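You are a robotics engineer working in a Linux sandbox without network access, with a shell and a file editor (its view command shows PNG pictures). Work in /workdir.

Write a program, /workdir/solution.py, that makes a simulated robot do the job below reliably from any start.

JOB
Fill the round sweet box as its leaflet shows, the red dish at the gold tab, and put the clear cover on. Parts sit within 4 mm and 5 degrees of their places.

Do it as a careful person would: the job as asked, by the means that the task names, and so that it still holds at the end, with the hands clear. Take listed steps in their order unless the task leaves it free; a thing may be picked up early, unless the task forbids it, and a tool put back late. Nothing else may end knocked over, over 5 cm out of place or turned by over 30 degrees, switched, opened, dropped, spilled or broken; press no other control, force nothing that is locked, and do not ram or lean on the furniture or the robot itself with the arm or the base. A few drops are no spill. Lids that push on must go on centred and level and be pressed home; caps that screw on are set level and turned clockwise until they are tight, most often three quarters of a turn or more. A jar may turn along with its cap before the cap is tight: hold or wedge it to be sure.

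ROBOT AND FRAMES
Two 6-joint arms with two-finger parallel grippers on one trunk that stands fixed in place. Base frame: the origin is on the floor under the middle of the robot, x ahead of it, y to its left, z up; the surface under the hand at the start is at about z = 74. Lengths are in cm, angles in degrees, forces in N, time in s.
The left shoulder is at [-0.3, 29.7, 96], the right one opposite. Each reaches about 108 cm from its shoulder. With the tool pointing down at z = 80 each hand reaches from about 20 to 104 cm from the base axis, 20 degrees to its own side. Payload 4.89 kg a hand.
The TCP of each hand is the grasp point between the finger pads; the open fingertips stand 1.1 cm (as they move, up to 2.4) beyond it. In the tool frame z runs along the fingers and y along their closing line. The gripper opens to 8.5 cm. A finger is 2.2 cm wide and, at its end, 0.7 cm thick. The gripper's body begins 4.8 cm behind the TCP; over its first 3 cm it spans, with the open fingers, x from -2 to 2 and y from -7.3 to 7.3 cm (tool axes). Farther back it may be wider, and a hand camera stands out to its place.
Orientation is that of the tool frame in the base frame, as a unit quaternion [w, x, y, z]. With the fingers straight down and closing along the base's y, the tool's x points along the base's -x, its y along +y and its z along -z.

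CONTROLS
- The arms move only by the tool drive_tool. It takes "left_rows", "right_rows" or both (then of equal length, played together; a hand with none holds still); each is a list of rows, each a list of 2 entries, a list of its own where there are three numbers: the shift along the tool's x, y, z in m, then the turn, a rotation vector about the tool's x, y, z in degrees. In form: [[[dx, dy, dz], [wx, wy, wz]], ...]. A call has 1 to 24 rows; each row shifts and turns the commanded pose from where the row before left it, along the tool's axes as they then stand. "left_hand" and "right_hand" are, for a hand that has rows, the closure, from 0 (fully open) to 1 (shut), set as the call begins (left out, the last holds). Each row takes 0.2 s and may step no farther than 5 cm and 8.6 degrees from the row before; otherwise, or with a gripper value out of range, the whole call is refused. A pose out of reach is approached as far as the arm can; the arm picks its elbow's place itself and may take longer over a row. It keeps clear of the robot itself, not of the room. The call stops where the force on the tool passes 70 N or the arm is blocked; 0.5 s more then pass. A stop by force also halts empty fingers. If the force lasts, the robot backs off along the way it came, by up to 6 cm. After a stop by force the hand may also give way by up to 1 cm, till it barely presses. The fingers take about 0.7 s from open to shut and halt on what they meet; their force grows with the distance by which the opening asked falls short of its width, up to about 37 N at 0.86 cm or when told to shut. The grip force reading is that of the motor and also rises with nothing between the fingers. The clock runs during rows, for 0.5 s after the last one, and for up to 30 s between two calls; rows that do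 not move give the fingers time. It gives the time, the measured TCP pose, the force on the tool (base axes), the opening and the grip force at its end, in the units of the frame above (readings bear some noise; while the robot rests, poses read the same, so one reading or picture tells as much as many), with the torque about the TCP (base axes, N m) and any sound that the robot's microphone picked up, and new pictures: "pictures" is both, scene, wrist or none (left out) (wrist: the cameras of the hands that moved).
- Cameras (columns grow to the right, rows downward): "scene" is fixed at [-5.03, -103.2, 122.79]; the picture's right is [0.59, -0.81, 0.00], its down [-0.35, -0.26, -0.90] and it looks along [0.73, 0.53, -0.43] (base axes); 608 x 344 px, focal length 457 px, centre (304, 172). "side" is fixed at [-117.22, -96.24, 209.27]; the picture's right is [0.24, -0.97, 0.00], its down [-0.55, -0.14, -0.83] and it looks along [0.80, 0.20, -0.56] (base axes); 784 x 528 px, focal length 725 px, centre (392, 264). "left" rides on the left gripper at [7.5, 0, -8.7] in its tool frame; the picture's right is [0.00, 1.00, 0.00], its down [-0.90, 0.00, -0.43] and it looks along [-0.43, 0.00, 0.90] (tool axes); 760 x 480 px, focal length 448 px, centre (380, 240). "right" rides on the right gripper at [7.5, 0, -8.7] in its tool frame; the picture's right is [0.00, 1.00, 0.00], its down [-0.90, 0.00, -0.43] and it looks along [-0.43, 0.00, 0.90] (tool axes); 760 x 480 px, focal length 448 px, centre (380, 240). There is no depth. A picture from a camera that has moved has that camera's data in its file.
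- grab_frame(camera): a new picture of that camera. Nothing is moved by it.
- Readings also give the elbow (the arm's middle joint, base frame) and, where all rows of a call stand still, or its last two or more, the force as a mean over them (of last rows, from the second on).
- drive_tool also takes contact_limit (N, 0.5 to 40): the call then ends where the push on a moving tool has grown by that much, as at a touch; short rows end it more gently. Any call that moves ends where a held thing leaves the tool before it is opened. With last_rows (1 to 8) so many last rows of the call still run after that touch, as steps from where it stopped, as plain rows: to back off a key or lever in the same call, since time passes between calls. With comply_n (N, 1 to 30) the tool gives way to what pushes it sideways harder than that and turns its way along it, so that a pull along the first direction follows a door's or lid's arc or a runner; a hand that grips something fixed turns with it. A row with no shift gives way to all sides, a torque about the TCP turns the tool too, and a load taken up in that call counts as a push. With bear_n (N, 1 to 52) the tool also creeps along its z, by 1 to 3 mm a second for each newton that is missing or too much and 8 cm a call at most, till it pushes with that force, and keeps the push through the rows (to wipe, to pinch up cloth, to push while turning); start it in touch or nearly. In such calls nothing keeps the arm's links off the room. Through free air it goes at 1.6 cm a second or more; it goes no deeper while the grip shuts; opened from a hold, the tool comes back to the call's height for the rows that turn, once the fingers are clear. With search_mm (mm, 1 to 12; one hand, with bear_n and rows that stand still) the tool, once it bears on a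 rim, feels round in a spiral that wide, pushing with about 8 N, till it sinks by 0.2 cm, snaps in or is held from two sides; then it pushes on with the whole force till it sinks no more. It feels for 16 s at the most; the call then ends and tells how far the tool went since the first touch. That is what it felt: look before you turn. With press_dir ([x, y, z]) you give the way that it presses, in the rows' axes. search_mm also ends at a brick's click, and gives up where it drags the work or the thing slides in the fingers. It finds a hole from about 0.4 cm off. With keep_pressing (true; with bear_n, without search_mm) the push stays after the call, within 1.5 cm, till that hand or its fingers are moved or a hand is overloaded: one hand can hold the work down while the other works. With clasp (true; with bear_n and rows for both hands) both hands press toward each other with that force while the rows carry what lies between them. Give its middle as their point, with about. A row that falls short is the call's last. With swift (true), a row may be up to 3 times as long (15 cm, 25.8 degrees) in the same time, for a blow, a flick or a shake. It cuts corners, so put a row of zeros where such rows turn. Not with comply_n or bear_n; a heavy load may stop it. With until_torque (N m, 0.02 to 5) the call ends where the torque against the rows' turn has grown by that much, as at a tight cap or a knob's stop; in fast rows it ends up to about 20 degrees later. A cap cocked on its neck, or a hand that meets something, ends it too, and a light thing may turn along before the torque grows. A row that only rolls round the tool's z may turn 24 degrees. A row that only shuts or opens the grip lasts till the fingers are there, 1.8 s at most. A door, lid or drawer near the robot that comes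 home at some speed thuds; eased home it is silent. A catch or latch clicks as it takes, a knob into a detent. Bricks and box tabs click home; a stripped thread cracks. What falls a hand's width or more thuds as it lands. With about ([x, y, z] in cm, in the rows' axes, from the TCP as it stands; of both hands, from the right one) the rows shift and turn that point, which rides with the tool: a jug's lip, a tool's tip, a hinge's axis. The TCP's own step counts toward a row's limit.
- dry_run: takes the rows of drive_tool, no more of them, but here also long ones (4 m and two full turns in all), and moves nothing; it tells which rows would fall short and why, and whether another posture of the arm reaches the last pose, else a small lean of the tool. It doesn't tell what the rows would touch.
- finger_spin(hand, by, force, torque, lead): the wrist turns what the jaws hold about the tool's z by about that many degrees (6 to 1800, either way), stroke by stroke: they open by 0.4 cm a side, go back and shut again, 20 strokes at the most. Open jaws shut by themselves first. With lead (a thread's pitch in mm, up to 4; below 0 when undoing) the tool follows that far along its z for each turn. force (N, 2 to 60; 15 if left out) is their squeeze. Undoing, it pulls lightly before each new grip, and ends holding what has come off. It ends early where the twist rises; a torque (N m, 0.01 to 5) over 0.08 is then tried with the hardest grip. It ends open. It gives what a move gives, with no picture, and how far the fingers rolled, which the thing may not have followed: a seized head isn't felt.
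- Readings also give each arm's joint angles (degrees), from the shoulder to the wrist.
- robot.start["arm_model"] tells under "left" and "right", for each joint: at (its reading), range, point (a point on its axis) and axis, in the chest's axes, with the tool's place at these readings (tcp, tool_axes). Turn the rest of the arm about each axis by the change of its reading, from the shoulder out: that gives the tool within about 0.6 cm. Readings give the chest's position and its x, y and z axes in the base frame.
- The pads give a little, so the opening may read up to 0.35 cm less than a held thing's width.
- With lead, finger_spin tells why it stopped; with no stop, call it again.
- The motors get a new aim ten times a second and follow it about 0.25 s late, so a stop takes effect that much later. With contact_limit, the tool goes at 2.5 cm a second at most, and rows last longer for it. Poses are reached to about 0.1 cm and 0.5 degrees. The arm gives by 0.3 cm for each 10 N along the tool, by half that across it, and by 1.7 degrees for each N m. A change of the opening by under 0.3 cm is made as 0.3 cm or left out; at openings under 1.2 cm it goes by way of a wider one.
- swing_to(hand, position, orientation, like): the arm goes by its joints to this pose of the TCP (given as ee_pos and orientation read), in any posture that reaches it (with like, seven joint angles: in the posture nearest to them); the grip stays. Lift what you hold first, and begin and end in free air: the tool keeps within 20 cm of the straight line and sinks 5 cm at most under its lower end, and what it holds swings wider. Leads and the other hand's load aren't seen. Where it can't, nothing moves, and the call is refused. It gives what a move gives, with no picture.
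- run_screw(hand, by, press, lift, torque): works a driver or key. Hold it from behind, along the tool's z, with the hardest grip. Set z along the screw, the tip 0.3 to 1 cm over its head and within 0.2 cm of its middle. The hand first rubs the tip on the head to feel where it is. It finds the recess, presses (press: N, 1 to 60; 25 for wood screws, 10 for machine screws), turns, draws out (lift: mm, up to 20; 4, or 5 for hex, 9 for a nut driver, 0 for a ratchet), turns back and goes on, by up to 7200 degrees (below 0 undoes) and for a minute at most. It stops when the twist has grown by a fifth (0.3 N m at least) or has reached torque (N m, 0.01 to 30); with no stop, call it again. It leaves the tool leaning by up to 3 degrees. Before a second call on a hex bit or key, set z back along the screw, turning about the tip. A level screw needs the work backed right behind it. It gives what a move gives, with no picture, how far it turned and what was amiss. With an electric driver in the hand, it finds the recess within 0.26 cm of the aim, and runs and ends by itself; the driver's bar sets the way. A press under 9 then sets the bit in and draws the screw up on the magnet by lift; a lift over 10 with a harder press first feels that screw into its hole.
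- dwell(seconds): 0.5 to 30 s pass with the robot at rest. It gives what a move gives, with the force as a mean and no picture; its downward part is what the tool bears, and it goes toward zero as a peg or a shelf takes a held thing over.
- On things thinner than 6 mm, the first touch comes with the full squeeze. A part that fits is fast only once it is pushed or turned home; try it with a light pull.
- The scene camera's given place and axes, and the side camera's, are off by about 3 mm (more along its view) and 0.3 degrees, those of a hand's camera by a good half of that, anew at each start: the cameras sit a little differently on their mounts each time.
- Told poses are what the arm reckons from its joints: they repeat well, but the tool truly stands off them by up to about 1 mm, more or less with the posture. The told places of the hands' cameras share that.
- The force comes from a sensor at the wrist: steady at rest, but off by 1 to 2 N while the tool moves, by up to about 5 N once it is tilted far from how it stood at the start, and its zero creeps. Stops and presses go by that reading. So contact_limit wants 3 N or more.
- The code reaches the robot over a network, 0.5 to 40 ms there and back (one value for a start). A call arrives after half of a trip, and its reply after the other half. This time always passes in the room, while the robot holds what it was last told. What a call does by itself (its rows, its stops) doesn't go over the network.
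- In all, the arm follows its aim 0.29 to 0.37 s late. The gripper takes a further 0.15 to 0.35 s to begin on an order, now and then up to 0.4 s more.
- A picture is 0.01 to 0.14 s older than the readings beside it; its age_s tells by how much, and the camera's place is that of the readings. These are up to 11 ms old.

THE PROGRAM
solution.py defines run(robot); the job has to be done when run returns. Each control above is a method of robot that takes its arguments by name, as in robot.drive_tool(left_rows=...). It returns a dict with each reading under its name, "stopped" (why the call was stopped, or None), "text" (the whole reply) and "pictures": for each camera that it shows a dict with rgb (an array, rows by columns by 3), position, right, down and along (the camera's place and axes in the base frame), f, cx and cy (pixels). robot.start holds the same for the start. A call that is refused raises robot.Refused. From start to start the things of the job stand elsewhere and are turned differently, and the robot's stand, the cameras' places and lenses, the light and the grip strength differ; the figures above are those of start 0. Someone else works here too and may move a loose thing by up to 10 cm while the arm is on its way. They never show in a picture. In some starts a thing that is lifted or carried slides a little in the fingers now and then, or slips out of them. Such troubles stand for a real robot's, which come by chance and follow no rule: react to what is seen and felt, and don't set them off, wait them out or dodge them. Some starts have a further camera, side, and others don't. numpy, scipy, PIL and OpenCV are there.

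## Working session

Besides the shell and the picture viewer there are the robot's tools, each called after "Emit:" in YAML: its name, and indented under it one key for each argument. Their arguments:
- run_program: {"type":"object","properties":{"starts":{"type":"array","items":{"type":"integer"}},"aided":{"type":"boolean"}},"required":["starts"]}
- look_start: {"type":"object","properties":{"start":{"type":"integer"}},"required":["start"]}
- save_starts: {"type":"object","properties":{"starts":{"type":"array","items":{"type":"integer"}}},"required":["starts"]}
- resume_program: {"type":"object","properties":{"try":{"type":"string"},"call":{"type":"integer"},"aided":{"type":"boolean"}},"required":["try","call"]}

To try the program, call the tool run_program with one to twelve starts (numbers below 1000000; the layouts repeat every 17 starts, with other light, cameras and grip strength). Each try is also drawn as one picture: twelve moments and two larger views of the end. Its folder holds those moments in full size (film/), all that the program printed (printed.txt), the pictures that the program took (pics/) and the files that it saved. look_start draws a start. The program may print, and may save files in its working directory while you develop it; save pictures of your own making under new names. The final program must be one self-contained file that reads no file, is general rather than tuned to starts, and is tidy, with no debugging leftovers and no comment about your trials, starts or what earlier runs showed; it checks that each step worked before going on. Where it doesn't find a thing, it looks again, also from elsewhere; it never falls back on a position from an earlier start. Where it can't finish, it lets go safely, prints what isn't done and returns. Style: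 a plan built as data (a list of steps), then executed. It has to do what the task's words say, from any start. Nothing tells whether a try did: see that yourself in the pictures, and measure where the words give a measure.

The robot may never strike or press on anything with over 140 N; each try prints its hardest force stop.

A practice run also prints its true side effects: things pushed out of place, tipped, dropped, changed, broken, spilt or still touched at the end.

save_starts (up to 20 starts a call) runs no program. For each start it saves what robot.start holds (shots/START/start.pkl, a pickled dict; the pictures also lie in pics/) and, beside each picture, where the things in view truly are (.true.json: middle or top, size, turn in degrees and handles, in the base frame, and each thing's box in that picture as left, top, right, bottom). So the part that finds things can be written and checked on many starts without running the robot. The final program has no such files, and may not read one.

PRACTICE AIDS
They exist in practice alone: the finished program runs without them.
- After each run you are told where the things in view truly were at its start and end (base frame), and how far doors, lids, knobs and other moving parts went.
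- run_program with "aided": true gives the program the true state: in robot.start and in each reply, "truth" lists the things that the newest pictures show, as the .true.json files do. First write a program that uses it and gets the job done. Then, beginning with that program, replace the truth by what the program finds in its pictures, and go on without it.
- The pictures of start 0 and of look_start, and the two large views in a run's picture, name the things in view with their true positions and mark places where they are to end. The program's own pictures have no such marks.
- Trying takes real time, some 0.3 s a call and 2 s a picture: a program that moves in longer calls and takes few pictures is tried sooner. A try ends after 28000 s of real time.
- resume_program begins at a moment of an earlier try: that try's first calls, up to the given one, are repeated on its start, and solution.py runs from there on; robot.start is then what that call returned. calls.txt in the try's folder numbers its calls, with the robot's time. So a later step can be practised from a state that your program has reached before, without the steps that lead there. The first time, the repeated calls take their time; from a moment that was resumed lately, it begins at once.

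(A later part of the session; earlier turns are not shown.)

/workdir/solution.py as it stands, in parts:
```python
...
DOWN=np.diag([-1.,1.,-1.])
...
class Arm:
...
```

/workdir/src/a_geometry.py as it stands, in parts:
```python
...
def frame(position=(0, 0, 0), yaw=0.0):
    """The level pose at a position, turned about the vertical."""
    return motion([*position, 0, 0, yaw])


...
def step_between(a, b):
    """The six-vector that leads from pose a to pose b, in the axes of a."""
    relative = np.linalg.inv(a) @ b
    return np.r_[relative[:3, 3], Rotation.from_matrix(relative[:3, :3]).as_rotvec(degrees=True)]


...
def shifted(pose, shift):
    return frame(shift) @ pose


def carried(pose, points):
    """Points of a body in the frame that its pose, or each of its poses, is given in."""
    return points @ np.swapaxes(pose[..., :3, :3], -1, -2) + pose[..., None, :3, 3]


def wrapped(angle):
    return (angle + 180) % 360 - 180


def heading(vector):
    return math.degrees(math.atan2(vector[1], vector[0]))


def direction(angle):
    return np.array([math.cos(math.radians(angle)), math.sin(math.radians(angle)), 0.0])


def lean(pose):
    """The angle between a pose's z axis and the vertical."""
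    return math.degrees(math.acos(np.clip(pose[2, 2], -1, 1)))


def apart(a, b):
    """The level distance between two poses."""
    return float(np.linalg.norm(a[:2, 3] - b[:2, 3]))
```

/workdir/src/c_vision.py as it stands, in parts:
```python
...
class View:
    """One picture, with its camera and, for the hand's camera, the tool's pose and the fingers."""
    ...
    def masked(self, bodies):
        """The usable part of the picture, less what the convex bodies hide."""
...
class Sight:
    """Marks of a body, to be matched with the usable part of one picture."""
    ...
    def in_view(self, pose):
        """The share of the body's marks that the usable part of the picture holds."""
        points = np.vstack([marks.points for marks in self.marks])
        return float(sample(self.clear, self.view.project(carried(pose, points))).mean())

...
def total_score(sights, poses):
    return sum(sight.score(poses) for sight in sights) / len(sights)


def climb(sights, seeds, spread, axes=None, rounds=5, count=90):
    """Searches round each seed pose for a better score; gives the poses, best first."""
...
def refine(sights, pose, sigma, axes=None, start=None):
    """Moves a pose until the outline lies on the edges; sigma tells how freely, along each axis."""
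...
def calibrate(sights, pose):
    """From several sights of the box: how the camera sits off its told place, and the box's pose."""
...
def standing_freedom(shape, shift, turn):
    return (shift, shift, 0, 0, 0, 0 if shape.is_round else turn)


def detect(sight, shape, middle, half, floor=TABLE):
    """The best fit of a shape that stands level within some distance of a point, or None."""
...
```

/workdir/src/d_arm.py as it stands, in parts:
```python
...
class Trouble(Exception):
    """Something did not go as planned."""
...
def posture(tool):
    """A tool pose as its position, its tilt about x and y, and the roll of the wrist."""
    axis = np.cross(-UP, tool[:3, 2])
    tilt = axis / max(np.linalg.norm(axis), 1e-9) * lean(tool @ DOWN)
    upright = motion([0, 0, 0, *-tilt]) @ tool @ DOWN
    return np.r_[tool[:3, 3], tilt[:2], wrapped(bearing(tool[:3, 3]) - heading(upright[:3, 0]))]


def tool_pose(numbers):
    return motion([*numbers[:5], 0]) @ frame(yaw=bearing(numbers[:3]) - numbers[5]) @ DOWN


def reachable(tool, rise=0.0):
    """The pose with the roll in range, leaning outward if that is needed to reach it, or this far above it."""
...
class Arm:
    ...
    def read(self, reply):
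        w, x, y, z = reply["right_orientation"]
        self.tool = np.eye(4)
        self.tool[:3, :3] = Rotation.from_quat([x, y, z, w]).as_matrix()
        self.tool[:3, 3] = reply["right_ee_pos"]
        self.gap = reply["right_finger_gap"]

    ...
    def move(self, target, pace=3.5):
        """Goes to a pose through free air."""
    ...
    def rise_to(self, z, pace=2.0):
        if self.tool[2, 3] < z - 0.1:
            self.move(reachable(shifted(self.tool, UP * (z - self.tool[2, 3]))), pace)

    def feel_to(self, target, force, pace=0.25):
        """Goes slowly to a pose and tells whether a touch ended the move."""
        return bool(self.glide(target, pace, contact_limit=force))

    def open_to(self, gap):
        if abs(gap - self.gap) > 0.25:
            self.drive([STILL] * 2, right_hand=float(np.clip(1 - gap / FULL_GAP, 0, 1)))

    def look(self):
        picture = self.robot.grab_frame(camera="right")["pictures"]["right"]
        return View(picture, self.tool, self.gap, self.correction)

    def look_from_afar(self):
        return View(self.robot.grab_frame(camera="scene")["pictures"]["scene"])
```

```bash
cd /workdir; cat > src/e_job.py <<'E'

# ---------------------------------------------------------------- the job

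@dataclass
class Grip:
    height: float        # of the TCP above the part's foot
    width: float         # between the fingers that hold it
    wide: float          # the opening on the way down to it
    loose: float         # the opening that lets it go


GRIPS = {colour: Grip(4.1, 5.57, 6.7, 6.2) for colour in RING_ORDER}
GRIPS.update(pot=Grip(6.1, 1.7, 4.2, 3.0), cover=Grip(9.05, 2.7, 5.5, 4.5))

TRAVEL_HEIGHT = TABLE + 12.5      # empty fingers pass over everything here
SURVEY_HEIGHT = TABLE + 38
CLEARANCE = 0.8
# Views of the box, as (height over the table, roll of the wrist).
BOX_VIEWS = ((26, 0), (15, -110), (15, 0), (15, 110))
# Views of the table, as (distance beyond the box, distance to its left, roll of the wrist).
SURVEY_VIEWS = ((-15, 28, 30), (-25, 0, 30), (5, 15, -60), (5, -20, 160), (-25, -10, -60), (5, 28, 60), (-10, 0, -160))


def bodies_at(name, pose):
    return [carried(pose, body) for body in SHAPES[name].bodies]


def lowest(name, pose):
    return min(body[:, 2].min() for body in bodies_at(name, pose))


def levelled(pose, z):
    return frame((*pose[:2, 3], z), heading(pose[:3, 0]))


def offset(name, pose, goal):
    """How far a part is from a goal: sideways, upward and in angle."""
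    step = step_between(goal, pose)
    angle = lean(np.linalg.inv(goal) @ pose) if SHAPES[name].is_round else np.linalg.norm(step[3:])
    return np.linalg.norm(step[:2]), step[2], angle


def convincing(fit):
    return fit is not None and fit.score > 0.45 and fit.agreement > 0.6 and fit.count > 25


class Job:
    def __init__(self, robot):
        self.robot = robot
        self.arm = Arm(robot)
        self.poses = {}      # where each loose thing, and the box, was last seen
        self.seats = {}      # the pose of each finished part in the frame of the box
        self.held = None     # the name of the part in the fingers
        self.hold = None     # its pose in the tool frame

    # ------------------------------------------------------------ seeing

    def box_sights(self, view, pose):
        """The box and the tops of the parts in it, less what hides them."""
        hidden = bodies_at(self.held, self.arm.tool @ self.hold) if self.held else []
        inside = [body for name, seat in self.seats.items() for body in bodies_at(name, pose @ seat)]
        tops = [replace(marks, points=carried(seat, marks.points), normals=marks.normals @ seat[:3, :3].T)
                for name, seat in self.seats.items() for marks in SHAPES[name].top_marks]
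        sights = [Sight(view, SHAPES["box"].marks, view.masked(hidden + inside))]
        return sights + ([Sight(view, tops, view.masked(hidden))] if tops else [])

    def fit_box(self, view, pose, spread):
        for scale in (1, 0.3):
            pose = climb(self.box_sights(view, pose), [pose], standing_freedom(SHAPES["box"], spread * scale, 8 * spread * scale),
                         rounds=3, count=60)[0]
        return refine(self.box_sights(view, pose), pose, (1, 1, 0, 0, 0, 5))

    def turned_to_tab(self, views, pose):
        """Of the seven turns that suit the dividers, the one that suits the tab and the dishes."""
        turns = [pose @ frame(yaw=k * SECTOR) for k in range(7)]
        return max(turns, key=lambda turn: sum(total_score(self.box_sights(view, turn), turn[None])[0] for view in views))

    def see_box(self, view, within=14):
        """Brings the box's pose up to date from a view, and tells whether it could."""
        fit = self.fit_box(view, self.poses["box"], 0.2)
        if fit.agreement < 0.65 or fit.count < 40:
            hidden = bodies_at(self.held, self.arm.tool @ self.hold) if self.held else []
            rough = detect(Sight(view, SHAPES["box"].marks, view.masked(hidden)), SHAPES["box"],
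                           self.poses["box"][:3, 3], within)
            if rough is None:
                return False
            fit = self.fit_box(view, self.turned_to_tab([view], rough.pose), 0.3)
            if fit.agreement < 0.65 or fit.count < 80:
                return False
        self.poses["box"] = fit.pose
        return True

    def spot(self, view, name, middle, within):
        """Looks for a thing that stands on the table, clear of the box and the cover."""
        shape = SHAPES[name]
        others = [other for other in ("box", "cover") if other != name and other in self.poses]
        sight = Sight(view, shape.marks, view.masked([body for other in others
                                                      for body in bodies_at(other, self.poses[other])]))
        fit = detect(sight, shape, middle, within)
        return fit if convincing(fit) and sight.in_view(fit.pose) > 0.55 else None

    def see_held(self, view):
        """Brings the held part's pose in the fingers up to date."""
        shape, tool = SHAPES[self.held], self.arm.tool
        sights, expected = [Sight(view, shape.marks, view.clear)], tool @ self.hold
        fits = []
        for slide, swing in ((0.15, 0.7), (0.6, 6)):
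            start = climb(sights, [expected] * 3, (slide, 0.05, slide, 0, swing, 0), axes=tool)[0]
            fits.append(refine(sights, expected, (0.5, 0.1, 0.5, 0.2, swing, 0.3), axes=tool, start=start))
        fit = fits[fits[1].count > 1.15 * fits[0].count]
        if fit.agreement < 0.5:
            raise Trouble(f"the {self.held} part is not in the fingers as expected")
        self.hold = np.linalg.inv(tool) @ fit.pose

    # ------------------------------------------------------------ moving about

    def travel(self, target):
        """Takes the empty hand to a pose, over everything on the table."""
        arm = self.arm
        safe = max(TRAVEL_HEIGHT, TABLE + 14 if "cover" in self.seats else 0)
        arm.rise_to(safe)
        arm.move(reachable(shifted(target, UP * max(safe - target[2, 3], 0))), pace=4.5)
        if target[2, 3] < safe:
            arm.move(target)

    def look_from(self, position, z, roll):
        self.arm.rise_to(min(z, TABLE + 30), pace=4)
        self.travel(reachable(tool_pose(np.r_[position[:2], z, 0, 0, roll])))
        return self.arm.look()

    def survey_views(self):
        middle = self.poses["box"][:3, 3]
        ahead = heading(middle - SHOULDER)
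        for beyond, left, roll in SURVEY_VIEWS:
            yield self.look_from(middle + beyond * direction(ahead) + left * direction(ahead + 90), SURVEY_HEIGHT, roll)

    # ------------------------------------------------------------ finding things

    def first_views(self):
        start, here = self.robot.start["pictures"], self.arm.tool[:3, 3]
        if "box" not in self.poses:
            yield View(start["right"], self.arm.tool, self.arm.gap)
        for roll in (0, -80, -160, 80):
            yield self.look_from(here, SURVEY_HEIGHT, roll)
        yield self.arm.look_from_afar()

    def find_box(self):
        """Finds the box and its tab, and learns from it how the camera sits on the hand."""
        self.arm.open_to(FULL_GAP)
        for view in self.first_views():
            fit = self.spot(view, "box", self.arm.tool[:3, 3], 55)
            if fit:
                break
        else:
            raise Trouble("the box is not to be seen")
        views, poses = [], [fit.pose]
        self.poses["box"] = fit.pose
        for height, roll in BOX_VIEWS:
            views.append(self.look_from(poses[-1][:3, 3], TABLE + height, roll))
            if not self.see_box(views[-1]):
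                raise Trouble("the box is not where it was")
            poses.append(self.poses["box"])
        if max(apart(pose, poses[-1]) for pose in poses[1:]) > 1:
            raise Trouble("the box has moved")
        pose = self.turned_to_tab(views, poses[-1])
        sights = [self.box_sights(view, pose)[0] for view in views]
        correction, self.poses["box"], error = calibrate(sights, pose)
        if error > 1.0:
            raise Trouble("the views of the box disagree")
        self.arm.correction = correction

    def find_parts(self, *names):
        """Looks over the table, from one place after another, until these parts are found."""
        self.arm.open_to(FULL_GAP)
        best = {}
        for view in self.survey_views():
            for name in names:
                fit = self.spot(view, name, self.poses["box"][:3, 3], 60)
                if fit and (name not in best or fit.score > best[name].score):
                    best[name], self.poses[name] = fit, fit.pose
            if all(name in best and best[name].score > 0.6 for name in names):
                return
        if len(best) < len(names):
            raise Trouble("not to be seen: " + ", ".join(name for name in names if name not in best))

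    # ------------------------------------------------------------ taking a part

    def grasp_for(self, name):
        """The tool pose that takes a part such that the wrist can turn it into its place."""
        pose, lift = self.poses[name], frame(UP * GRIPS[name].height)
        if SHAPES[name].is_round:
            grasp = tool_pose(np.r_[(pose @ lift)[:3, 3], 0, 0, 0])
        else:
            def cost(hand):
                first, last = (posture(at @ hand)[5] for at in (pose, self.poses["box"] @ PLACES[name]))
                return 200 * max(abs(first) - ROLL_LIMIT, 0) + 400 * max(abs(last) + 5 - ROLL_LIMIT, 0) + abs(last - first)

            grasp = pose @ min((lift @ frame(yaw=yaw) @ DOWN for yaw in (90, -90)), key=cost)
        return reachable(grasp, rise=6)

    def sight_part(self, name):
        """Brings the hand over a part and gives the grasp for it, as seen from there."""
        for _ in range(4):
            grasp = self.grasp_for(name)
            self.travel(reachable(shifted(grasp, UP * 6)))
            before = self.poses[name]
            fit = self.spot(self.arm.look(), name, before[:3, 3], 14)
            if not fit:
                self.find_parts(name)
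                continue
            self.poses[name] = fit.pose
            step = step_between(grasp, self.grasp_for(name))
            if np.linalg.norm(step[:3]) < 2 and np.linalg.norm(step[3:]) < 15:
                return self.grasp_for(name)
        raise Trouble(f"the {name} part does not show clearly")

    def pick(self, name):
        arm, grip, shape = self.arm, GRIPS[name], SHAPES[name]
        arm.rise_to(TRAVEL_HEIGHT)
        arm.open_to(FULL_GAP)
        grasp = self.sight_part(name)
        arm.open_to(grip.wide)
        arm.move(shifted(grasp, UP * (shape.height - grip.height + 3.2)))
        if arm.feel_to(grasp, force=6, pace=0.3):
            raise Trouble(f"the fingers touched something above the {name} part")
        view = arm.look()
        fit = refine([Sight(view, shape.marks, view.clear)], self.poses[name], standing_freedom(shape, 0.3, 3))
        if not convincing(fit):
            raise Trouble(f"the {name} part is no longer between the fingers")
        arm.open_to(0)
        self.held, self.hold = name, self.squared(name, np.linalg.inv(arm.tool) @ fit.pose)
        self.check_grip()

    def squared(self, name, hold):
        """A part's pose in the tool frame once the closing pads have centred it and lined it up."""
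        up = hold[:3, 2] * (1, 0, 1) / np.linalg.norm(hold[::2, 2])
        outward = np.array([0, math.copysign(1, hold[1, 0]), 0])
        squared = np.eye(4)
        squared[:3, :3] = np.stack([outward, np.cross(up, outward), up], 1)
        squared[:3, 3] = hold[:3, 3] * (1, 0, 1)
        return squared

    def check_grip(self):
        if abs(self.arm.gap - GRIPS[self.held].width) > 0.5:
            raise Trouble(f"the {self.held} part is not held")

    # ------------------------------------------------------------ putting it in

    def held_pose(self):
        return self.arm.tool @ self.hold

    def goal(self):
        """Where the held part is to end; a round one keeps its turn."""
        goal = self.poses["box"] @ PLACES[self.held]
        return frame(goal[:3, 3], heading(self.held_pose()[:3, 0])) if SHAPES[self.held].is_round else goal

    def tool_for(self, pose, foot):
        """The tool pose that has the held part at a pose, but with its foot at this height."""
        return reachable(levelled(pose, foot) @ np.linalg.inv(self.hold))

    def height_over(self, start, end):
        """The height at which the held part clears all that stands near a straight way."""
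        line = np.linspace(start[:2, 3], end[:2, 3], 40)
        things = {name: self.poses["box"] @ seat for name, seat in self.seats.items()} | self.poses
        tops = [pose[2, 3] + SHAPES[name].height for name, pose in things.items() if name != self.held
                and np.linalg.norm(line - pose[:2, 3], axis=1).min() < SHAPES[name].radius + SHAPES[self.held].radius + 1]
        return max([TABLE + BOX_FLOOR + SHAPES["red"].height, *tops]) + CLEARANCE

    def carry_over_place(self):
        arm, goal = self.arm, self.goal()
        foot = self.height_over(self.held_pose(), goal)
        arm.rise_to(arm.tool[2, 3] + foot - lowest(self.held, self.held_pose()), pace=1.2)
        self.check_grip()
        arm.move(self.tool_for(goal, foot), pace=2.5)
        arm.move(self.tool_for(goal, self.height_over(goal, goal)), pace=1.2)
        self.check_grip()

    def put_in(self):
        """Lines the held part up with its place by sight and lowers it until it sits."""
        arm, name = self.arm, self.held
        self.carry_over_place()
        descents = 0
        for _ in range(14):
            view = arm.look()
            self.see_held(view)
            if not self.see_box(view):
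                raise Trouble("the box is not where it was")
            goal, pose = self.goal(), self.held_pose()
            aside, above, angle = offset(name, pose, goal)
            if descents and above < 0.25 and aside < 0.35 and angle < 4:
                return
            if aside > 0.6 or angle > 6:
                self.carry_over_place()
                continue
            if descents:
                arm.rise_to(arm.tool[2, 3] + 0.5, pace=0.3)
                above += 0.5
            arm.move(self.tool_for(goal, goal[2, 3] + above), pace=0.5)
            if aside > 0.15 or angle > 1.5:
                continue
            arm.feel_to(self.tool_for(goal, goal[2, 3] - 0.2), force=7)
            self.check_grip()
            descents += 1
        raise Trouble(f"the {name} part does not go into its place")

    def release(self):
        name, pose = self.held, self.held_pose()
        self.arm.open_to(GRIPS[name].loose)
        self.held, self.poses[name] = None, pose
        self.arm.rise_to(self.arm.tool[2, 3] + 6, pace=1.2)
        self.arm.open_to(FULL_GAP)

    def confirm(self, name):
        """Checks by sight that a part sits in its place, and counts it as finished."""
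        view, shape = self.arm.look(), SHAPES[name]
        sights = [Sight(view, shape.top_marks, view.clear)]
        pose = levelled(self.poses[name], TABLE + BOX_FLOOR)
        pose = climb(sights, [pose], standing_freedom(shape, 0.15, 1.5))[0]
        fit = refine(sights, pose, standing_freedom(shape, 0.5, 5))
        self.seats[name] = np.linalg.inv(self.poses["box"]) @ fit.pose
        box_seen = self.see_box(view)
        seat = np.linalg.inv(self.poses["box"]) @ fit.pose
        aside, _, angle = offset(name, seat, PLACES[name])
        if not box_seen or fit.agreement < 0.55 or aside > 0.33 or angle > 4:
            del self.seats[name]
            raise Trouble(f"the {name} part does not sit right")
        self.seats[name] = seat
        del self.poses[name]

    def fit_part(self, name):
        self.pick(name)
        self.put_in()
        self.release()
        self.confirm(name)

    def withdraw(self):
        self.arm.rise_to(TABLE + 30, pace=3)

    def let_go(self):
        """After trouble: sets down what the fingers still hold, opens them and lifts them clear."""
        arm = self.arm
        if self.held and abs(arm.gap - GRIPS[self.held].width) < 1.5:
            pose = self.held_pose()
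            arm.feel_to(shifted(arm.tool, UP * (TABLE - 0.3 - lowest(self.held, pose))), force=5)
            self.release()
        self.held = None
        arm.rise_to(TRAVEL_HEIGHT, pace=1.2)


PARTS = ("yellow", "orange", "red", "pink", "purple", "blue", "green", "pot", "cover")   # the leaflet's order
PLAN = [("find the box and its tab", Job.find_box, ()),
        ("find the parts", Job.find_parts, PARTS),
        *((f"put the {colour} dish in", Job.fit_part, (colour,)) for colour in PARTS[:7]),
        ("put the pot in the middle", Job.fit_part, ("pot",)),
        ("put the cover on", Job.fit_part, ("cover",)),
        ("take the hand away", Job.withdraw, ())]
ATTEMPTS = 5


def attempt(job, title, action, arguments):
    """Tries one step of the plan until it has worked, and tells whether it has."""
    for _ in range(ATTEMPTS):
        try:
            action(job, *arguments)
            return True
        except Trouble as trouble:
            print(f"{title}: {trouble}")
        try:
            job.let_go()
        except Trouble as trouble:
            print(f"letting go: {trouble}")
    return False


def run(robot):
    job = Job(robot)
    for index, step in enumerate(PLAN):
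        if not attempt(job, *step):
            print("Not done: " + "; ".join(title for title, _, _ in PLAN[index:]))
            return
    print("The box is filled and covered.")
E
cat > dev/wrap.py <<'E'


# ======== development logging ========
import pickle as _pk, time as _tm, functools as _ft, traceback as _tb
_LOG=[]; _NAME={'round':'box','white':'pot','clear':'cover'}
_STATE={'truth':{}, 'n':0}
def _tp(things):
    T={}
    for t in things or []:
        n=t['name'].split()[0]; n=_NAME.get(n,n)
        if n not in SHAPES or 'yaw' not in t: continue
        c=np.array(t['centre'],float); y=t['yaw']-90
        if n=='box': c=c-0.9*direction(y)
        T[n]=frame((c[0],c[1],t['foot_top_z'][0]),y)
    return T
def _p(P): return f"({P[0,3]:.2f},{P[1,3]:.2f},{P[2,3]:.2f} y{heading(P[:3,0]):.1f} l{lean(P):.1f})"
def _f(f): return 'None' if f is None else f"{_p(f.pose)} s{f.score:.2f} a{f.agreement:.2f} n{f.count}"
def _vs(n,P):
    T=_STATE['truth'].get(n)
    return '' if T is None else f" T{(P[:3,3]-T[:3,3]).round(2).tolist()}"+('' if SHAPES[n].is_round else f" {wrapped(heading(P[:3,0])-heading(T[:3,0])):.1f}")
class _Robot:
    def __init__(s,r): s.r=r; s.start=r.start; s.Refused=r.Refused; s.calls=0
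    def drive_tool(s,**k):
        R=s.r.drive_tool(**k); s.calls+=1
        snd=[l for l in R['text'].split('\n') if 'sound' in l.lower() or 'heard' in l.lower() or 'microphone' in l.lower()]
        print(f"  #{s.calls} t{R['time']} n{len(k.get('right_rows',[]))} {({a:b for a,b in k.items() if 'rows' not in a} or '')} p{R['right_ee_pos']} q6 {R['right_joint angles'][6]} F{R['right_ft_force']} g{R['right_finger_gap']}", R['stopped'] or '', *snd)
        return R
    def grab_frame(s,**k):
        R=s.r.grab_frame(**k); s.calls+=1
        _STATE['truth']=_tp(R.get('truth')); J=_STATE['job']
        pic={a:b for a,b in R['pictures'][k['camera']].items() if a!='rgb'}
        _LOG.append(dict(call=s.calls,cam=k['camera'],pic=pic,truth=R.get('truth'),tool=J.arm.tool,gap=J.arm.gap,corr=J.arm.correction,held=J.held,hold=J.hold,poses=dict(J.poses),seats=dict(J.seats),where=[f.name for f in _tb.extract_stack()[:-1]][-7:]))
        print(f"  #{s.calls} picture {len(_LOG)}")
        return R
    def __getattr__(s,a):
        def call(**k):
            s.calls+=1; return getattr(s.r,a)(**k)
        return call
def _after(owner,name,show):
    get=(lambda:owner[name]) if isinstance(owner,dict) else (lambda:getattr(owner,name))
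    try: old=get()
    except (KeyError,AttributeError): return
    @_ft.wraps(old)
    def new(*a,**k):
        r=old(*a,**k)
        try: show(r,*a,**k)
        except Exception as e: print('log error',name,repr(e))
        return r
    if isinstance(owner,dict): owner[name]=new
    else: setattr(owner,name,new)
def _shape_name(sh): return [n for n,s in SHAPES.items() if s is sh][0]
_after(globals(),'detect',lambda r,si,sh,*a,**k: r is not None and print('    detect',_shape_name(sh),_f(r),f'v{si.in_view(r.pose):.2f}',_vs(_shape_name(sh),r.pose)))
_after(globals(),'calibrate',lambda r,*a: print('    calib',step_between(np.eye(4),r[0]).round(3),_p(r[1]),_vs('box',r[1]),round(r[2],2)))
_after(globals(),'offset',lambda r,n,P,G: print('    offset',n,step_between(G,P).round(2).tolist()))
_after(Job,'fit_box',lambda r,*a,**k: print('    box',_f(r),_vs('box',r.pose)))
_after(Job,'see_held',lambda r,J,v: print('    held',J.held,_p(J.held_pose()),_vs(J.held,J.held_pose()),'in tool',J.hold[:3,3].round(2).tolist(),f'pitch {math.degrees(math.asin(J.hold[0,2])):.1f}'))
_after(globals(),'refine',lambda r,*a,**k: _tb.extract_stack()[-3].name not in ('detect','calibrate','fit_box') and print('      refine',_tb.extract_stack()[-3].name,_f(r)))
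_attempt=attempt
def attempt(job,title,*a):
    _STATE['job']=job; print('==',title,f'cpu {_tm.process_time():.0f}'); return _attempt(job,title,*a)
_run=run
def run(robot):
    try: _run(_Robot(robot))
    except Exception: print(_tb.format_exc()); raise
    finally: _pk.dump(_LOG,open('log.pkl','wb'))
E
cat > dev/build.sh <<'E'
#!/bin/sh
cd /workdir
if [ "$1" = final ]; then cat src/*.py > solution.py; else cat src/*.py dev/wrap.py $1 > solution.py; fi
python3 -c "import ast;ast.parse(open('solution.py').read());exec(open('solution.py').read())" && echo built
E
chmod +x dev/build.sh; dev/build.sh
```

```text
built
```

Emit:
run_program:
  starts: [0]
  aided: true

```text
start 0: the program ran to its end; ended at 493 s after 231 calls; force stops 0; side effects: none; picture: runs/006_start0/film.png
truly, at the start (base frame, cm): round enamel box middle [62.7, -56.5, 75.1], turned 46.0 degrees; red sweet dish middle [41.8, -49.3, 75.9], turned -84.0 degrees; orange sweet dish middle [78.7, -19.2, 75.9], turned 33.0 degrees; yellow sweet dish middle [88.1, -48.2, 75.9], turned 91.0 degrees; green sweet dish middle [66.0, -29.5, 75.9], turned 129.0 degrees; blue sweet dish middle [32.8, -62.9, 75.9], turned -21.0 degrees; purple sweet dish middle [93.1, -38.1, 75.9], turned 97.0 degrees; pink sweet dish middle [79.0, -39.5, 75.9], turned -81.0 degrees; white centre pot middle [91.6, -20.1, 76.6], turned 107.0 degrees; clear cover middle [45.9, -78.0, 78.3], turned -133.0 degrees
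truly, at the end (base frame, cm): round enamel box middle [62.7, -56.5, 75.1], turned 46.0 degrees; red sweet dish middle [66.6, -60.4, 76.6], turned 46.0 degrees; orange sweet dish middle [68.3, -55.1, 76.6], turned 97.0 degrees; yellow sweet dish middle [65.3, -50.5, 76.6], turned 148.0 degrees; green sweet dish middle [66.0, -29.5, 75.9], turned 129.0 degrees; blue sweet dish middle [56.0, -53.8, 76.6], turned -108.0 degrees; purple sweet dish middle [56.6, -59.3, 76.6], turned -57.0 degrees; pink sweet dish middle [61.4, -62.2, 76.6], turned -6.0 degrees; white centre pot middle [91.6, -20.1, 76.6], turned 107.0 degrees; clear cover middle [45.9, -78.0, 78.3], turned -133.0 degrees
a0.65 n50 v0.69  T[23.86, -33.71, -0.7] 29.8
  #197 t408.9 n22  p[70.42, -42.6, 111.91] q6 -60.2 F[-0.8, 0.1, -0.7] g8.51 
  #198 picture 58
  #199 t413.5 n20  p[66.1, -59.69, 111.97] q6 49.8 F[-0.2, 0.2, -0.4] g8.51 
  #200 t418.1 n20  p[61.81, -76.55, 112.06] q6 160.2 F[0.6, 0.4, -0.1] g8.51 
  #201 picture 59
  #202 t422.4 n18  p[48.44, -68.06, 112.07] q6 50.3 F[0.1, 0.1, -0.5] g8.51 
  #203 t426.6 n18  p[35.2, -59.55, 111.9] q6 -60.1 F[0.3, 0.2, -1.1] g8.51 
  #204 picture 60
  #205 t430.4 n16  p[73.44, -29.92, 111.82] q6 59.8 F[-0.4, -0.8, -1.5] g8.51 
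  #206 picture 61
    detect blue (87.10,-76.09,74.00 y-8.4 l0.0) s0.20 a0.57 n69 v0.95  T[31.1, -22.29, -0.7] -170.4
  #207 t434.8 n17  p[62.71, -41.73, 111.89] q6 -50.1 F[0.3, 0.7, -0.7] g8.51 
  #208 t438.6 n16  p[52.16, -53.57, 112.06] q6 -159.8 F[0.7, 0.3, -0.4] g8.51 
  #209 picture 62
put the blue dish in: not to be seen: blue
  #210 t443.1 n19  p[53.95, -53.85, 99.24] q6 -40.2 F[-0.4, -0.2, -0.1] g8.51 
  #211 t447.5 n19  p[55.72, -54.19, 86.42] q6 79.5 F[-0.5, 0.5, -0.7] g8.51 
  #212 t448.9 n4  p[55.7, -54.12, 84.57] q6 79.4 F[-0.1, -0.1, -0.5] g8.51 
  #213 picture 63
  #214 t451.1 n8  p[55.68, -54.14, 104.04] q6 79.4 F[-0.4, 0.0, -0.6] g8.51 
  #215 t454.7 n15  p[54.13, -25.17, 112.01] q6 30.1 F[0.0, -0.6, -0.5] g8.51 
  #216 picture 64
  #217 t457.6 n11  p[37.62, -50.03, 111.93] q6 29.5 F[0.0, 0.6, -0.4] g8.51 
  #218 picture 65
    detect blue (80.00,-87.49,74.00 y-166.0 l0.0) s0.17 a0.65 n51 v0.70  T[24.0, -33.69, -0.7] 32.0
  #219 t462.8 n22  p[70.41, -42.75, 111.87] q6 -60.0 F[-1.0, 0.1, -0.9] g8.51 
  #220 picture 66
  #221 t467.5 n20  p[66.13, -59.68, 112.11] q6 50.1 F[-0.6, 0.8, -0.1] g8.51 
  #222 t472.1 n20  p[61.92, -76.59, 111.99] q6 160.3 F[-0.2, -0.1, -1.0] g8.51 
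  #223 picture 67
  #224 t476.3 n18  p[48.52, -68.19, 111.91] q6 49.9 F[0.2, -0.6, -1.5] g8.51 
  #225 t480.5 n18  p[35.19, -59.65, 112.05] q6 -60.4 F[-0.3, 0.9, -1.3] g8.51 
  #226 picture 68
  #227 t484.4 n16  p[73.61, -30.01, 111.84] q6 60.1 F[-0.4, 0.1, 0.1] g8.51 
  #228 picture 69
    detect blue (87.04,-76.14,74.00 y-9.6 l0.0) s0.22 a0.58 n74 v0.97  T[31.04, -22.34, -0.7] -171.6
  #229 t488.8 n17  p[62.78, -41.83, 111.92] q6 -49.8 F[0.5, 1.0, -0.7] g8.51 
  #230 t492.6 n16  p[52.2, -53.54, 112.05] q6 -159.9 F[-0.2, -0.1, -1.2] g8.51 
  #231 picture 70
put the blue dish in: not to be seen: blue
Not done: put the blue dish in; put the green dish in; put the pot in the middle; put the cover on; take the hand away
```

```bash
cd /workdir; ls runs/006_start0 runs/006_start0/pics | head -20; sed -n 1,75p runs/006_start0/printed.txt | cut -c1-190; grep -n -A45 "== put the blue" runs/006_start0/printed.txt | cut -c1-190
```

```text
runs/006_start0:
calls.txt
film
film.png
log.pkl
pics
printed.txt
solution.py

runs/006_start0/pics:
000_left.json
000_left.png
000_right.json
000_right.png
000_scene.json
000_scene.png
000_side.json
000_side.png
002_right.json
002_right.png
== find the box and its tab cpu 0
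    detect box (61.75,-56.09,74.00 y-44.4 l0.0) s0.78 a0.93 n280 v1.00 
  #1 t3.5 n9  p[61.78, -56.12, 100.05] q6 -0.1 F[-0.3, -0.9, -0.5] g8.51 
  #2 picture 1
    box (61.72,-56.02,74.00 y-44.4 l0.0) s0.62 a0.90 n240  T[-0.34, -0.15, 0.0] -0.4
  #3 t7.8 n18  p[61.66, -56.05, 88.9] q6 -109.9 F[-0.2, -0.3, -0.6] g8.51 
  #4 picture 2
    box (62.01,-56.15,74.00 y-44.2 l0.0) s0.69 a0.84 n242  T[-0.04, -0.27, 0.0] -0.2
  #5 t12.1 n18  p[61.96, -56.15, 89.04] q6 0.1 F[-0.8, 0.4, -1.3] g8.51 
  #6 picture 3
    box (61.70,-55.97,74.00 y-44.4 l0.0) s0.73 a0.82 n230  T[-0.35, -0.09, 0.0] -0.4
  #7 t16.4 n18  p[61.78, -55.98, 89.05] q6 110.1 F[0.5, -0.9, -1.0] g8.51 
  #8 picture 4
    box (61.96,-55.79,74.00 y-44.3 l0.0) s0.71 a0.85 n237  T[-0.09, 0.09, 0.0] -0.3
    calib [ 0.038  0.171 -0.034  0.02   0.153  0.046] (61.92,-55.96,74.00 y-44.3 l0.0)  T[-0.14, -0.09, 0.0] -0.3 0.22
== find the parts cpu 2
  #9 t18.6 n7  p[61.79, -55.96, 104.02] q6 110.0 F[-0.5, -0.1, -1.2] g8.51 
  #10 t23.0 n19  p[54.08, -25.19, 111.96] q6 29.9 F[-0.5, -0.3, -1.6] g8.51 
  #11 picture 5
    detect yellow (87.92,-48.24,74.00 y2.7 l0.0) s0.64 a0.67 n91 v1.00  T[-0.18, -0.04, 0.0] 1.7
    detect orange (78.61,-19.36,74.00 y-56.4 l0.0) s0.78 a0.73 n99 v0.99  T[-0.09, -0.16, 0.0] 0.6
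    detect red (41.65,-49.44,74.00 y-173.6 l0.0) s0.85 a0.80 n101 v1.00  T[-0.15, -0.14, 0.0] 0.4
    detect pink (78.79,-39.51,74.00 y-170.7 l0.0) s0.51 a0.72 n87 v1.00  T[-0.21, -0.01, 0.0] 0.3
    detect purple (92.88,-38.23,74.00 y6.7 l0.0) s0.63 a0.79 n107 v1.00  T[-0.22, -0.13, 0.0] -0.3
    detect green (65.88,-29.60,74.00 y39.2 l0.0) s0.77 a0.72 n90 v1.00  T[-0.12, -0.1, 0.0] 0.2
    detect pot (109.82,-24.29,74.00 y0.0 l0.0) s0.32 a0.38 n19 v0.59  T[18.22, -4.19, 0.0]
    detect cover (45.70,-78.17,74.00 y0.0 l0.0) s0.28 a0.72 n21 v0.19  T[-0.2, -0.17, 0.0]
  #12 t29.8 n11  p[37.63, -49.81, 111.9] q6 29.9 F[0.3, 0.6, -0.9] g8.51 
  #13 picture 6
    detect yellow (75.12,-85.92,74.00 y115.7 l0.0) s0.23 a0.52 n57 v0.91  T[-12.98, -37.72, 0.0] 114.7
    detect orange (14.36,-82.57,74.00 y-143.4 l0.0) s0.31 a0.30 n41 v1.00  T[-64.34, -63.37, 0.0] -86.4
    detect red (41.72,-49.33,74.00 y-174.0 l0.0) s0.73 a0.88 n85 v1.00  T[-0.08, -0.03, 0.0] 0.0
    detect blue (32.65,-63.05,74.00 y-110.8 l0.0) s0.66 a0.80 n97 v1.00  T[-0.15, -0.15, 0.0] 0.2
    detect green (65.12,-28.37,74.00 y-26.7 l0.0) s0.28 a0.56 n18 v0.28  T[-0.88, 1.13, 0.0] -65.7
    detect pot (85.82,-62.50,74.00 y0.0 l0.0) s0.26 a0.23 n18 v1.00  T[-5.78, -42.4, 0.0]
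    detect cover (45.81,-78.12,74.00 y0.0 l0.0) s0.64 a0.74 n96 v1.00  T[-0.09, -0.12, 0.0]
  #14 t38.3 n22  p[70.33, -42.7, 112.15] q6 -59.9 F[-1.0, -0.5, -1.0] g8.51 
  #15 picture 7
    detect yellow (88.03,-48.30,74.00 y1.2 l0.0) s0.80 a0.84 n102 v1.00  T[-0.07, -0.1, 0.0] 0.2
    detect orange (78.64,-19.37,74.00 y-57.3 l0.0) s0.79 a0.72 n95 v1.00  T[-0.06, -0.17, 0.0] -0.3
    detect red (86.71,-68.72,74.00 y40.9 l0.0) s0.27 a0.36 n26 v0.65  T[44.91, -19.42, 0.0] -145.1
    detect pink (78.88,-39.58,74.00 y-170.3 l0.0) s0.68 a0.99 n133 v1.00  T[-0.12, -0.08, 0.0] 0.7
    detect purple (92.98,-38.16,74.00 y7.6 l0.0) s0.64 a0.74 n89 v1.00  T[-0.12, -0.06, 0.0] 0.6
    detect green (65.86,-29.55,74.00 y38.8 l0.0) s0.80 a0.73 n98 v1.00  T[-0.14, -0.05, 0.0] -0.2
    detect pot (91.45,-20.25,74.00 y0.0 l0.0) s0.78 a0.86 n66 v1.00  T[-0.15, -0.15, 0.0]
    detect cover (83.82,-48.23,74.00 y0.0 l0.0) s0.25 a0.07 n9 v1.00  T[37.92, 29.77, 0.0]
== put the yellow dish in cpu 14
  #16 t47.4 n22  p[88.06, -48.34, 86.52] q6 75.1 F[-0.4, -0.4, -0.5] g8.51 
  #17 t48.8 n4  p[87.97, -48.24, 84.14] q6 75.0 F[-0.1, -0.2, -0.4] g8.51 
  #18 picture 8
    detect yellow (88.06,-48.31,74.00 y1.2 l0.0) s0.71 a0.94 n126 v1.00  T[-0.04, -0.11, 0.0] 0.2
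  #19 t50.9 n2 {'right_hand': 0.21361502347417838} p[87.97, -48.22, 84.13] q6 75.0 F[-0.1, 0.0, -1.2] g6.71 
  #20 t52.3 n4  p[88.08, -48.38, 81.08] q6 75.0 F[-0.6, 0.3, -0.4] g6.71 
  #21 t55.5 n13 {'contact_limit': 6} p[88.11, -48.29, 78.06] q6 75.1 F[-0.2, -0.2, -0.1] g6.71 
  #22 picture 9
      refine pick (88.05,-48.29,74.00 y1.0 l0.0) s0.76 a0.75 n101
  #23 t57.5 n2 {'right_hand': 1.0} p[88.1, -48.28, 78.05] q6 75.0 F[-0.9, -0.1, -0.2] g5.57 
  #24 t59.7 n8  p[88.09, -48.26, 83.42] q6 75.0 F[-0.6, 0.0, -2.0] g5.57 
  #25 t62.9 n13  p[65.26, -50.5, 83.38] q6 10.4 F[0.4, 0.9, -1.0] g5.57 
  #26 t64.3 n4  p[65.26, -50.47, 83.43] q6 9.9 F[0.5, 0.2, -1.4] g5.57 
  #27 picture 10
      refine see_held (65.21,-50.51,79.37 y58.9 l0.5) s0.67 a0.96 n95
      refine see_held (65.21,-50.51,79.37 y58.9 l0.6) s0.67 a0.96 n95
    held yellow (65.21,-50.51,79.37 y58.9 l0.5)  T[-0.09, -0.11, -0.03] -0.1 in tool [0.01, -0.07, 4.06] pitch 0.6
    box (61.88,-56.01,74.00 y-44.1 l0.0) s0.45 a0.97 n116  T[-0.17, -0.14, 0.0] -0.1
    offset yellow [0.01, 0.01, 4.65, -0.44, -0.19, 0.17]
  #28 t66.0 n4  p[65.31, -50.55, 83.39] q6 10.0 F[-0.3, -0.1, -1.4] g5.57 
  #29 t71.2 n23 {'contact_limit': 7} p[65.3, -50.53, 78.78] q6 10.6 F[0.2, -1.7, 1.7] g5.57 
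  #30 picture 11
      refine see_held (65.11,-50.50,74.81 y58.3 l0.8) s0.64 a0.91 n89
      refine see_held (65.09,-50.49,74.82 y58.4 l1.1) s0.64 a0.92 n90
    held yellow (65.11,-50.50,74.81 y58.3 l0.8)  T[-0.19, 0.0, 0.11] 0.3 in tool [0.15, -0.06, 3.97] pitch -0.4
    box (61.92,-55.99,74.00 y-43.8 l0.0) s0.35 a0.85 n51  T[-0.14, -0.12, 0.0] 0.2
    offset yellow [-0.06, 0.08, 0.09, 0.83, 0.12, -0.76]
  #31 t72.8 n2 {'right_hand': 0.272300469483568} p[65.28, -50.53, 78.56] q6 10.5 F[-0.2, 0.0, -0.6] g6.2 
241:== put the blue dish in cpu 24
242-  #124 t245.8 n4  p[56.5, -59.29, 86.48] q6 23.9 F[0.5, -0.3, -1.6] g8.51 
243-  #125 t248.4 n10  p[32.66, -63.04, 86.48] q6 -40.6 F[-0.1, -0.3, -0.7] g8.51 
244-  #126 t249.8 n4  p[32.67, -63.06, 84.08] q6 -40.6 F[-1.0, -0.5, -1.0] g8.51 
245-  #127 picture 35
246-    detect blue (32.72,-62.96,74.00 y-111.1 l0.0) s0.65 a0.92 n123 v1.00  T[-0.08, -0.06, 0.0] -0.1
247-  #128 t252.0 n2 {'right_hand': 0.21361502347417838} p[32.67, -63.06, 84.09] q6 -40.6 F[-1.0, -0.4, -0.7] g6.71 
248-  #129 t253.4 n4  p[32.75, -62.96, 81.1] q6 -40.3 F[0.2, -0.1, -1.8] g6.71 
249-  #130 t256.8 n14 {'contact_limit': 6} p[32.76, -62.97, 78.11] q6 -39.9 F[0.5, -0.2, -1.1] g6.71 
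250-  #131 picture 36
251-      refine pick (32.75,-62.99,74.00 y-111.0 l0.0) s0.69 a0.85 n114
252-  #132 t258.9 n2 {'right_hand': 1.0} p[32.76, -62.97, 78.12] q6 -40.2 F[-0.1, -0.3, -0.7] g5.57 
253-  #133 t261.1 n8  p[32.74, -62.96, 83.53] q6 -40.2 F[0.5, -0.5, -1.4] g5.57 
254-  #134 t265.1 n17  p[55.87, -53.88, 83.48] q6 80.3 F[-0.7, -0.4, -1.1] g5.57 
255-  #135 t266.5 n4  p[55.79, -53.99, 83.57] q6 80.0 F[-0.3, -0.5, -1.5] g5.57 
256-  #136 picture 37
257-      refine see_held (55.71,-54.07,79.45 y161.3 l0.4) s0.70 a0.87 n88
258-      refine see_held (55.71,-54.08,79.44 y161.3 l0.5) s0.70 a0.87 n88
259-    held blue (55.71,-54.07,79.45 y161.3 l0.4)  T[-0.19, -0.17, 0.05] 0.3 in tool [-0.12, -0.08, 4.12] pitch 0.6
260-    box (61.87,-55.99,74.00 y-44.3 l0.0) s0.40 a0.85 n191  T[-0.18, -0.12, 0.0] -0.3
261-    offset blue [0.03, 0.14, 4.73, 0.25, 0.36, -0.11]
262-  #137 t268.3 n4  p[55.9, -53.91, 83.54] q6 80.0 F[-0.2, -0.4, -1.3] g5.57 
263-  #138 t273.4 n23 {'contact_limit': 7} p[55.88, -53.88, 78.83] q6 79.5 F[-0.7, 0.3, 0.0] g5.57 stopped in row 23 (right hand): the force on the tool changed by as much as was asked; the 
264-  #139 picture 38
265-      refine see_held (55.66,-54.15,74.49 y161.7 l0.2) s0.58 a0.59 n61
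266-      refine see_held (55.53,-54.52,74.22 y161.7 l4.4) s0.70 a0.42 n47
267-    held blue (55.66,-54.15,74.49 y161.7 l0.2)  T[-0.34, -0.35, -0.21] -0.3 in tool [-0.36, -0.11, 4.33] pitch 0.4
268-    box (61.98,-55.80,74.00 y-43.3 l0.0) s0.31 a0.57 n46  T[-0.07, 0.08, 0.0] 0.7
269-    detect box (61.89,-55.96,74.00 y109.2 l0.0) s0.32 a0.47 n33 v0.21  T[-0.16, -0.09, 0.0] 153.2
270-    box (61.98,-55.80,74.00 y-43.3 l0.0) s0.31 a0.57 n46  T[-0.07, 0.08, 0.0] 0.7
271-put the blue dish in: the box is not where it was
272-  #140 t276.6 n7 {'contact_limit': 5} p[55.89, -53.89, 78.83] q6 79.5 F[0.0, -0.3, 0.5] g5.57 stopped in row 4 (right hand): the force on the tool changed by as much as was asked; the co
273-  #141 t278.0 n2 {'right_hand': 0.272300469483568} p[55.89, -53.88, 78.83] q6 79.5 F[-0.1, -0.2, -0.5] g6.2 
274-  #142 t280.4 n9  p[55.9, -53.84, 84.82] q6 79.5 F[-0.1, -0.1, -1.4] g6.2 
275-  #143 t282.0 n2 {'right_hand': 0.0} p[55.9, -53.84, 84.82] q6 79.5 F[0.2, 0.0, -1.3] g8.51 
276-  #144 t283.6 n5  p[55.94, -53.92, 86.51] q6 79.5 F[-1.1, -0.6, -1.5] g8.51 
277-  #145 t285.0 n4  p[55.66, -54.1, 86.5] q6 79.2 F[-1.5, -0.2, -1.3] g8.51 
278-  #146 t286.4 n4  p[55.64, -54.26, 84.56] q6 79.3 F[0.3, -0.2, -0.6] g8.51 
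279-  #147 picture 39
280-  #148 t288.6 n8  p[55.73, -54.26, 104.02] q6 79.3 F[-0.4, -0.7, -0.8] g8.51 
281-  #149 t292.2 n15  p[54.19, -25.15, 111.98] q6 30.2 F[-0.7, -0.5, -0.9] g8.51 
282-  #150 picture 40
283-  #151 t295.1 n11  p[37.67, -49.97, 112.04] q6 29.7 F[-0.8, 0.7, -1.1] g8.51 
284-  #152 picture 41
285-    detect blue (79.46,-86.15,74.00 y-153.0 l0.0) s0.15 a0.45 n45 v0.84  T[23.46, -32.35, -0.7] 45.0
286-  #153 t300.4 n22  p[70.4, -42.84, 112.06] q6 -59.8 F[-0.5, 0.1, -0.6] g8.51 
```

```bash
cd /workdir; python3 - <<'E'
s=open('src/e_job.py').read()
old=s[s.index("    def carry_over_place"):s.index("    def release")]
new='''    def carry_over_place(self):
        arm, goal = self.arm, self.goal()
        foot, last = self.height_over(self.held_pose(), goal), self.height_over(goal, goal)
        arm.rise_to(arm.tool[2, 3] + foot - lowest(self.held, self.held_pose()), pace=1.2)
        self.check_grip()
        arm.move(self.tool_for(goal, foot), pace=2.5)
        if last < foot:
            arm.move(self.tool_for(goal, last), pace=1.2)
        self.check_grip()

    def put_in(self):
        """Lines the held part up over its place by sight and lowers it until it is felt to sit."""
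        arm, name = self.arm, self.held
        for _ in range(8):
            self.carry_over_place()
            view = arm.look()
            self.see_held(view)
            if not self.see_box(view):
                raise Trouble("the box is not where it was")
            goal = self.goal()
            aside, above, angle = offset(name, self.held_pose(), goal)
            if aside > 0.3 or angle > 2.5:
                continue
            if aside > 0.06 or angle > 0.8:
                arm.move(self.tool_for(goal, goal[2, 3] + above))
            arm.feel_to(self.tool_for(goal, goal[2, 3] - 0.2), force=7)
            self.check_grip()
            if offset(name, self.held_pose(), goal)[1] < 0.3:
                return
        raise Trouble(f"the {name} part does not go into its place")

'''
s=s.replace(old,new)
open('src/e_job.py','w').write(s)
E
dev/build.sh
```

```text
built
```

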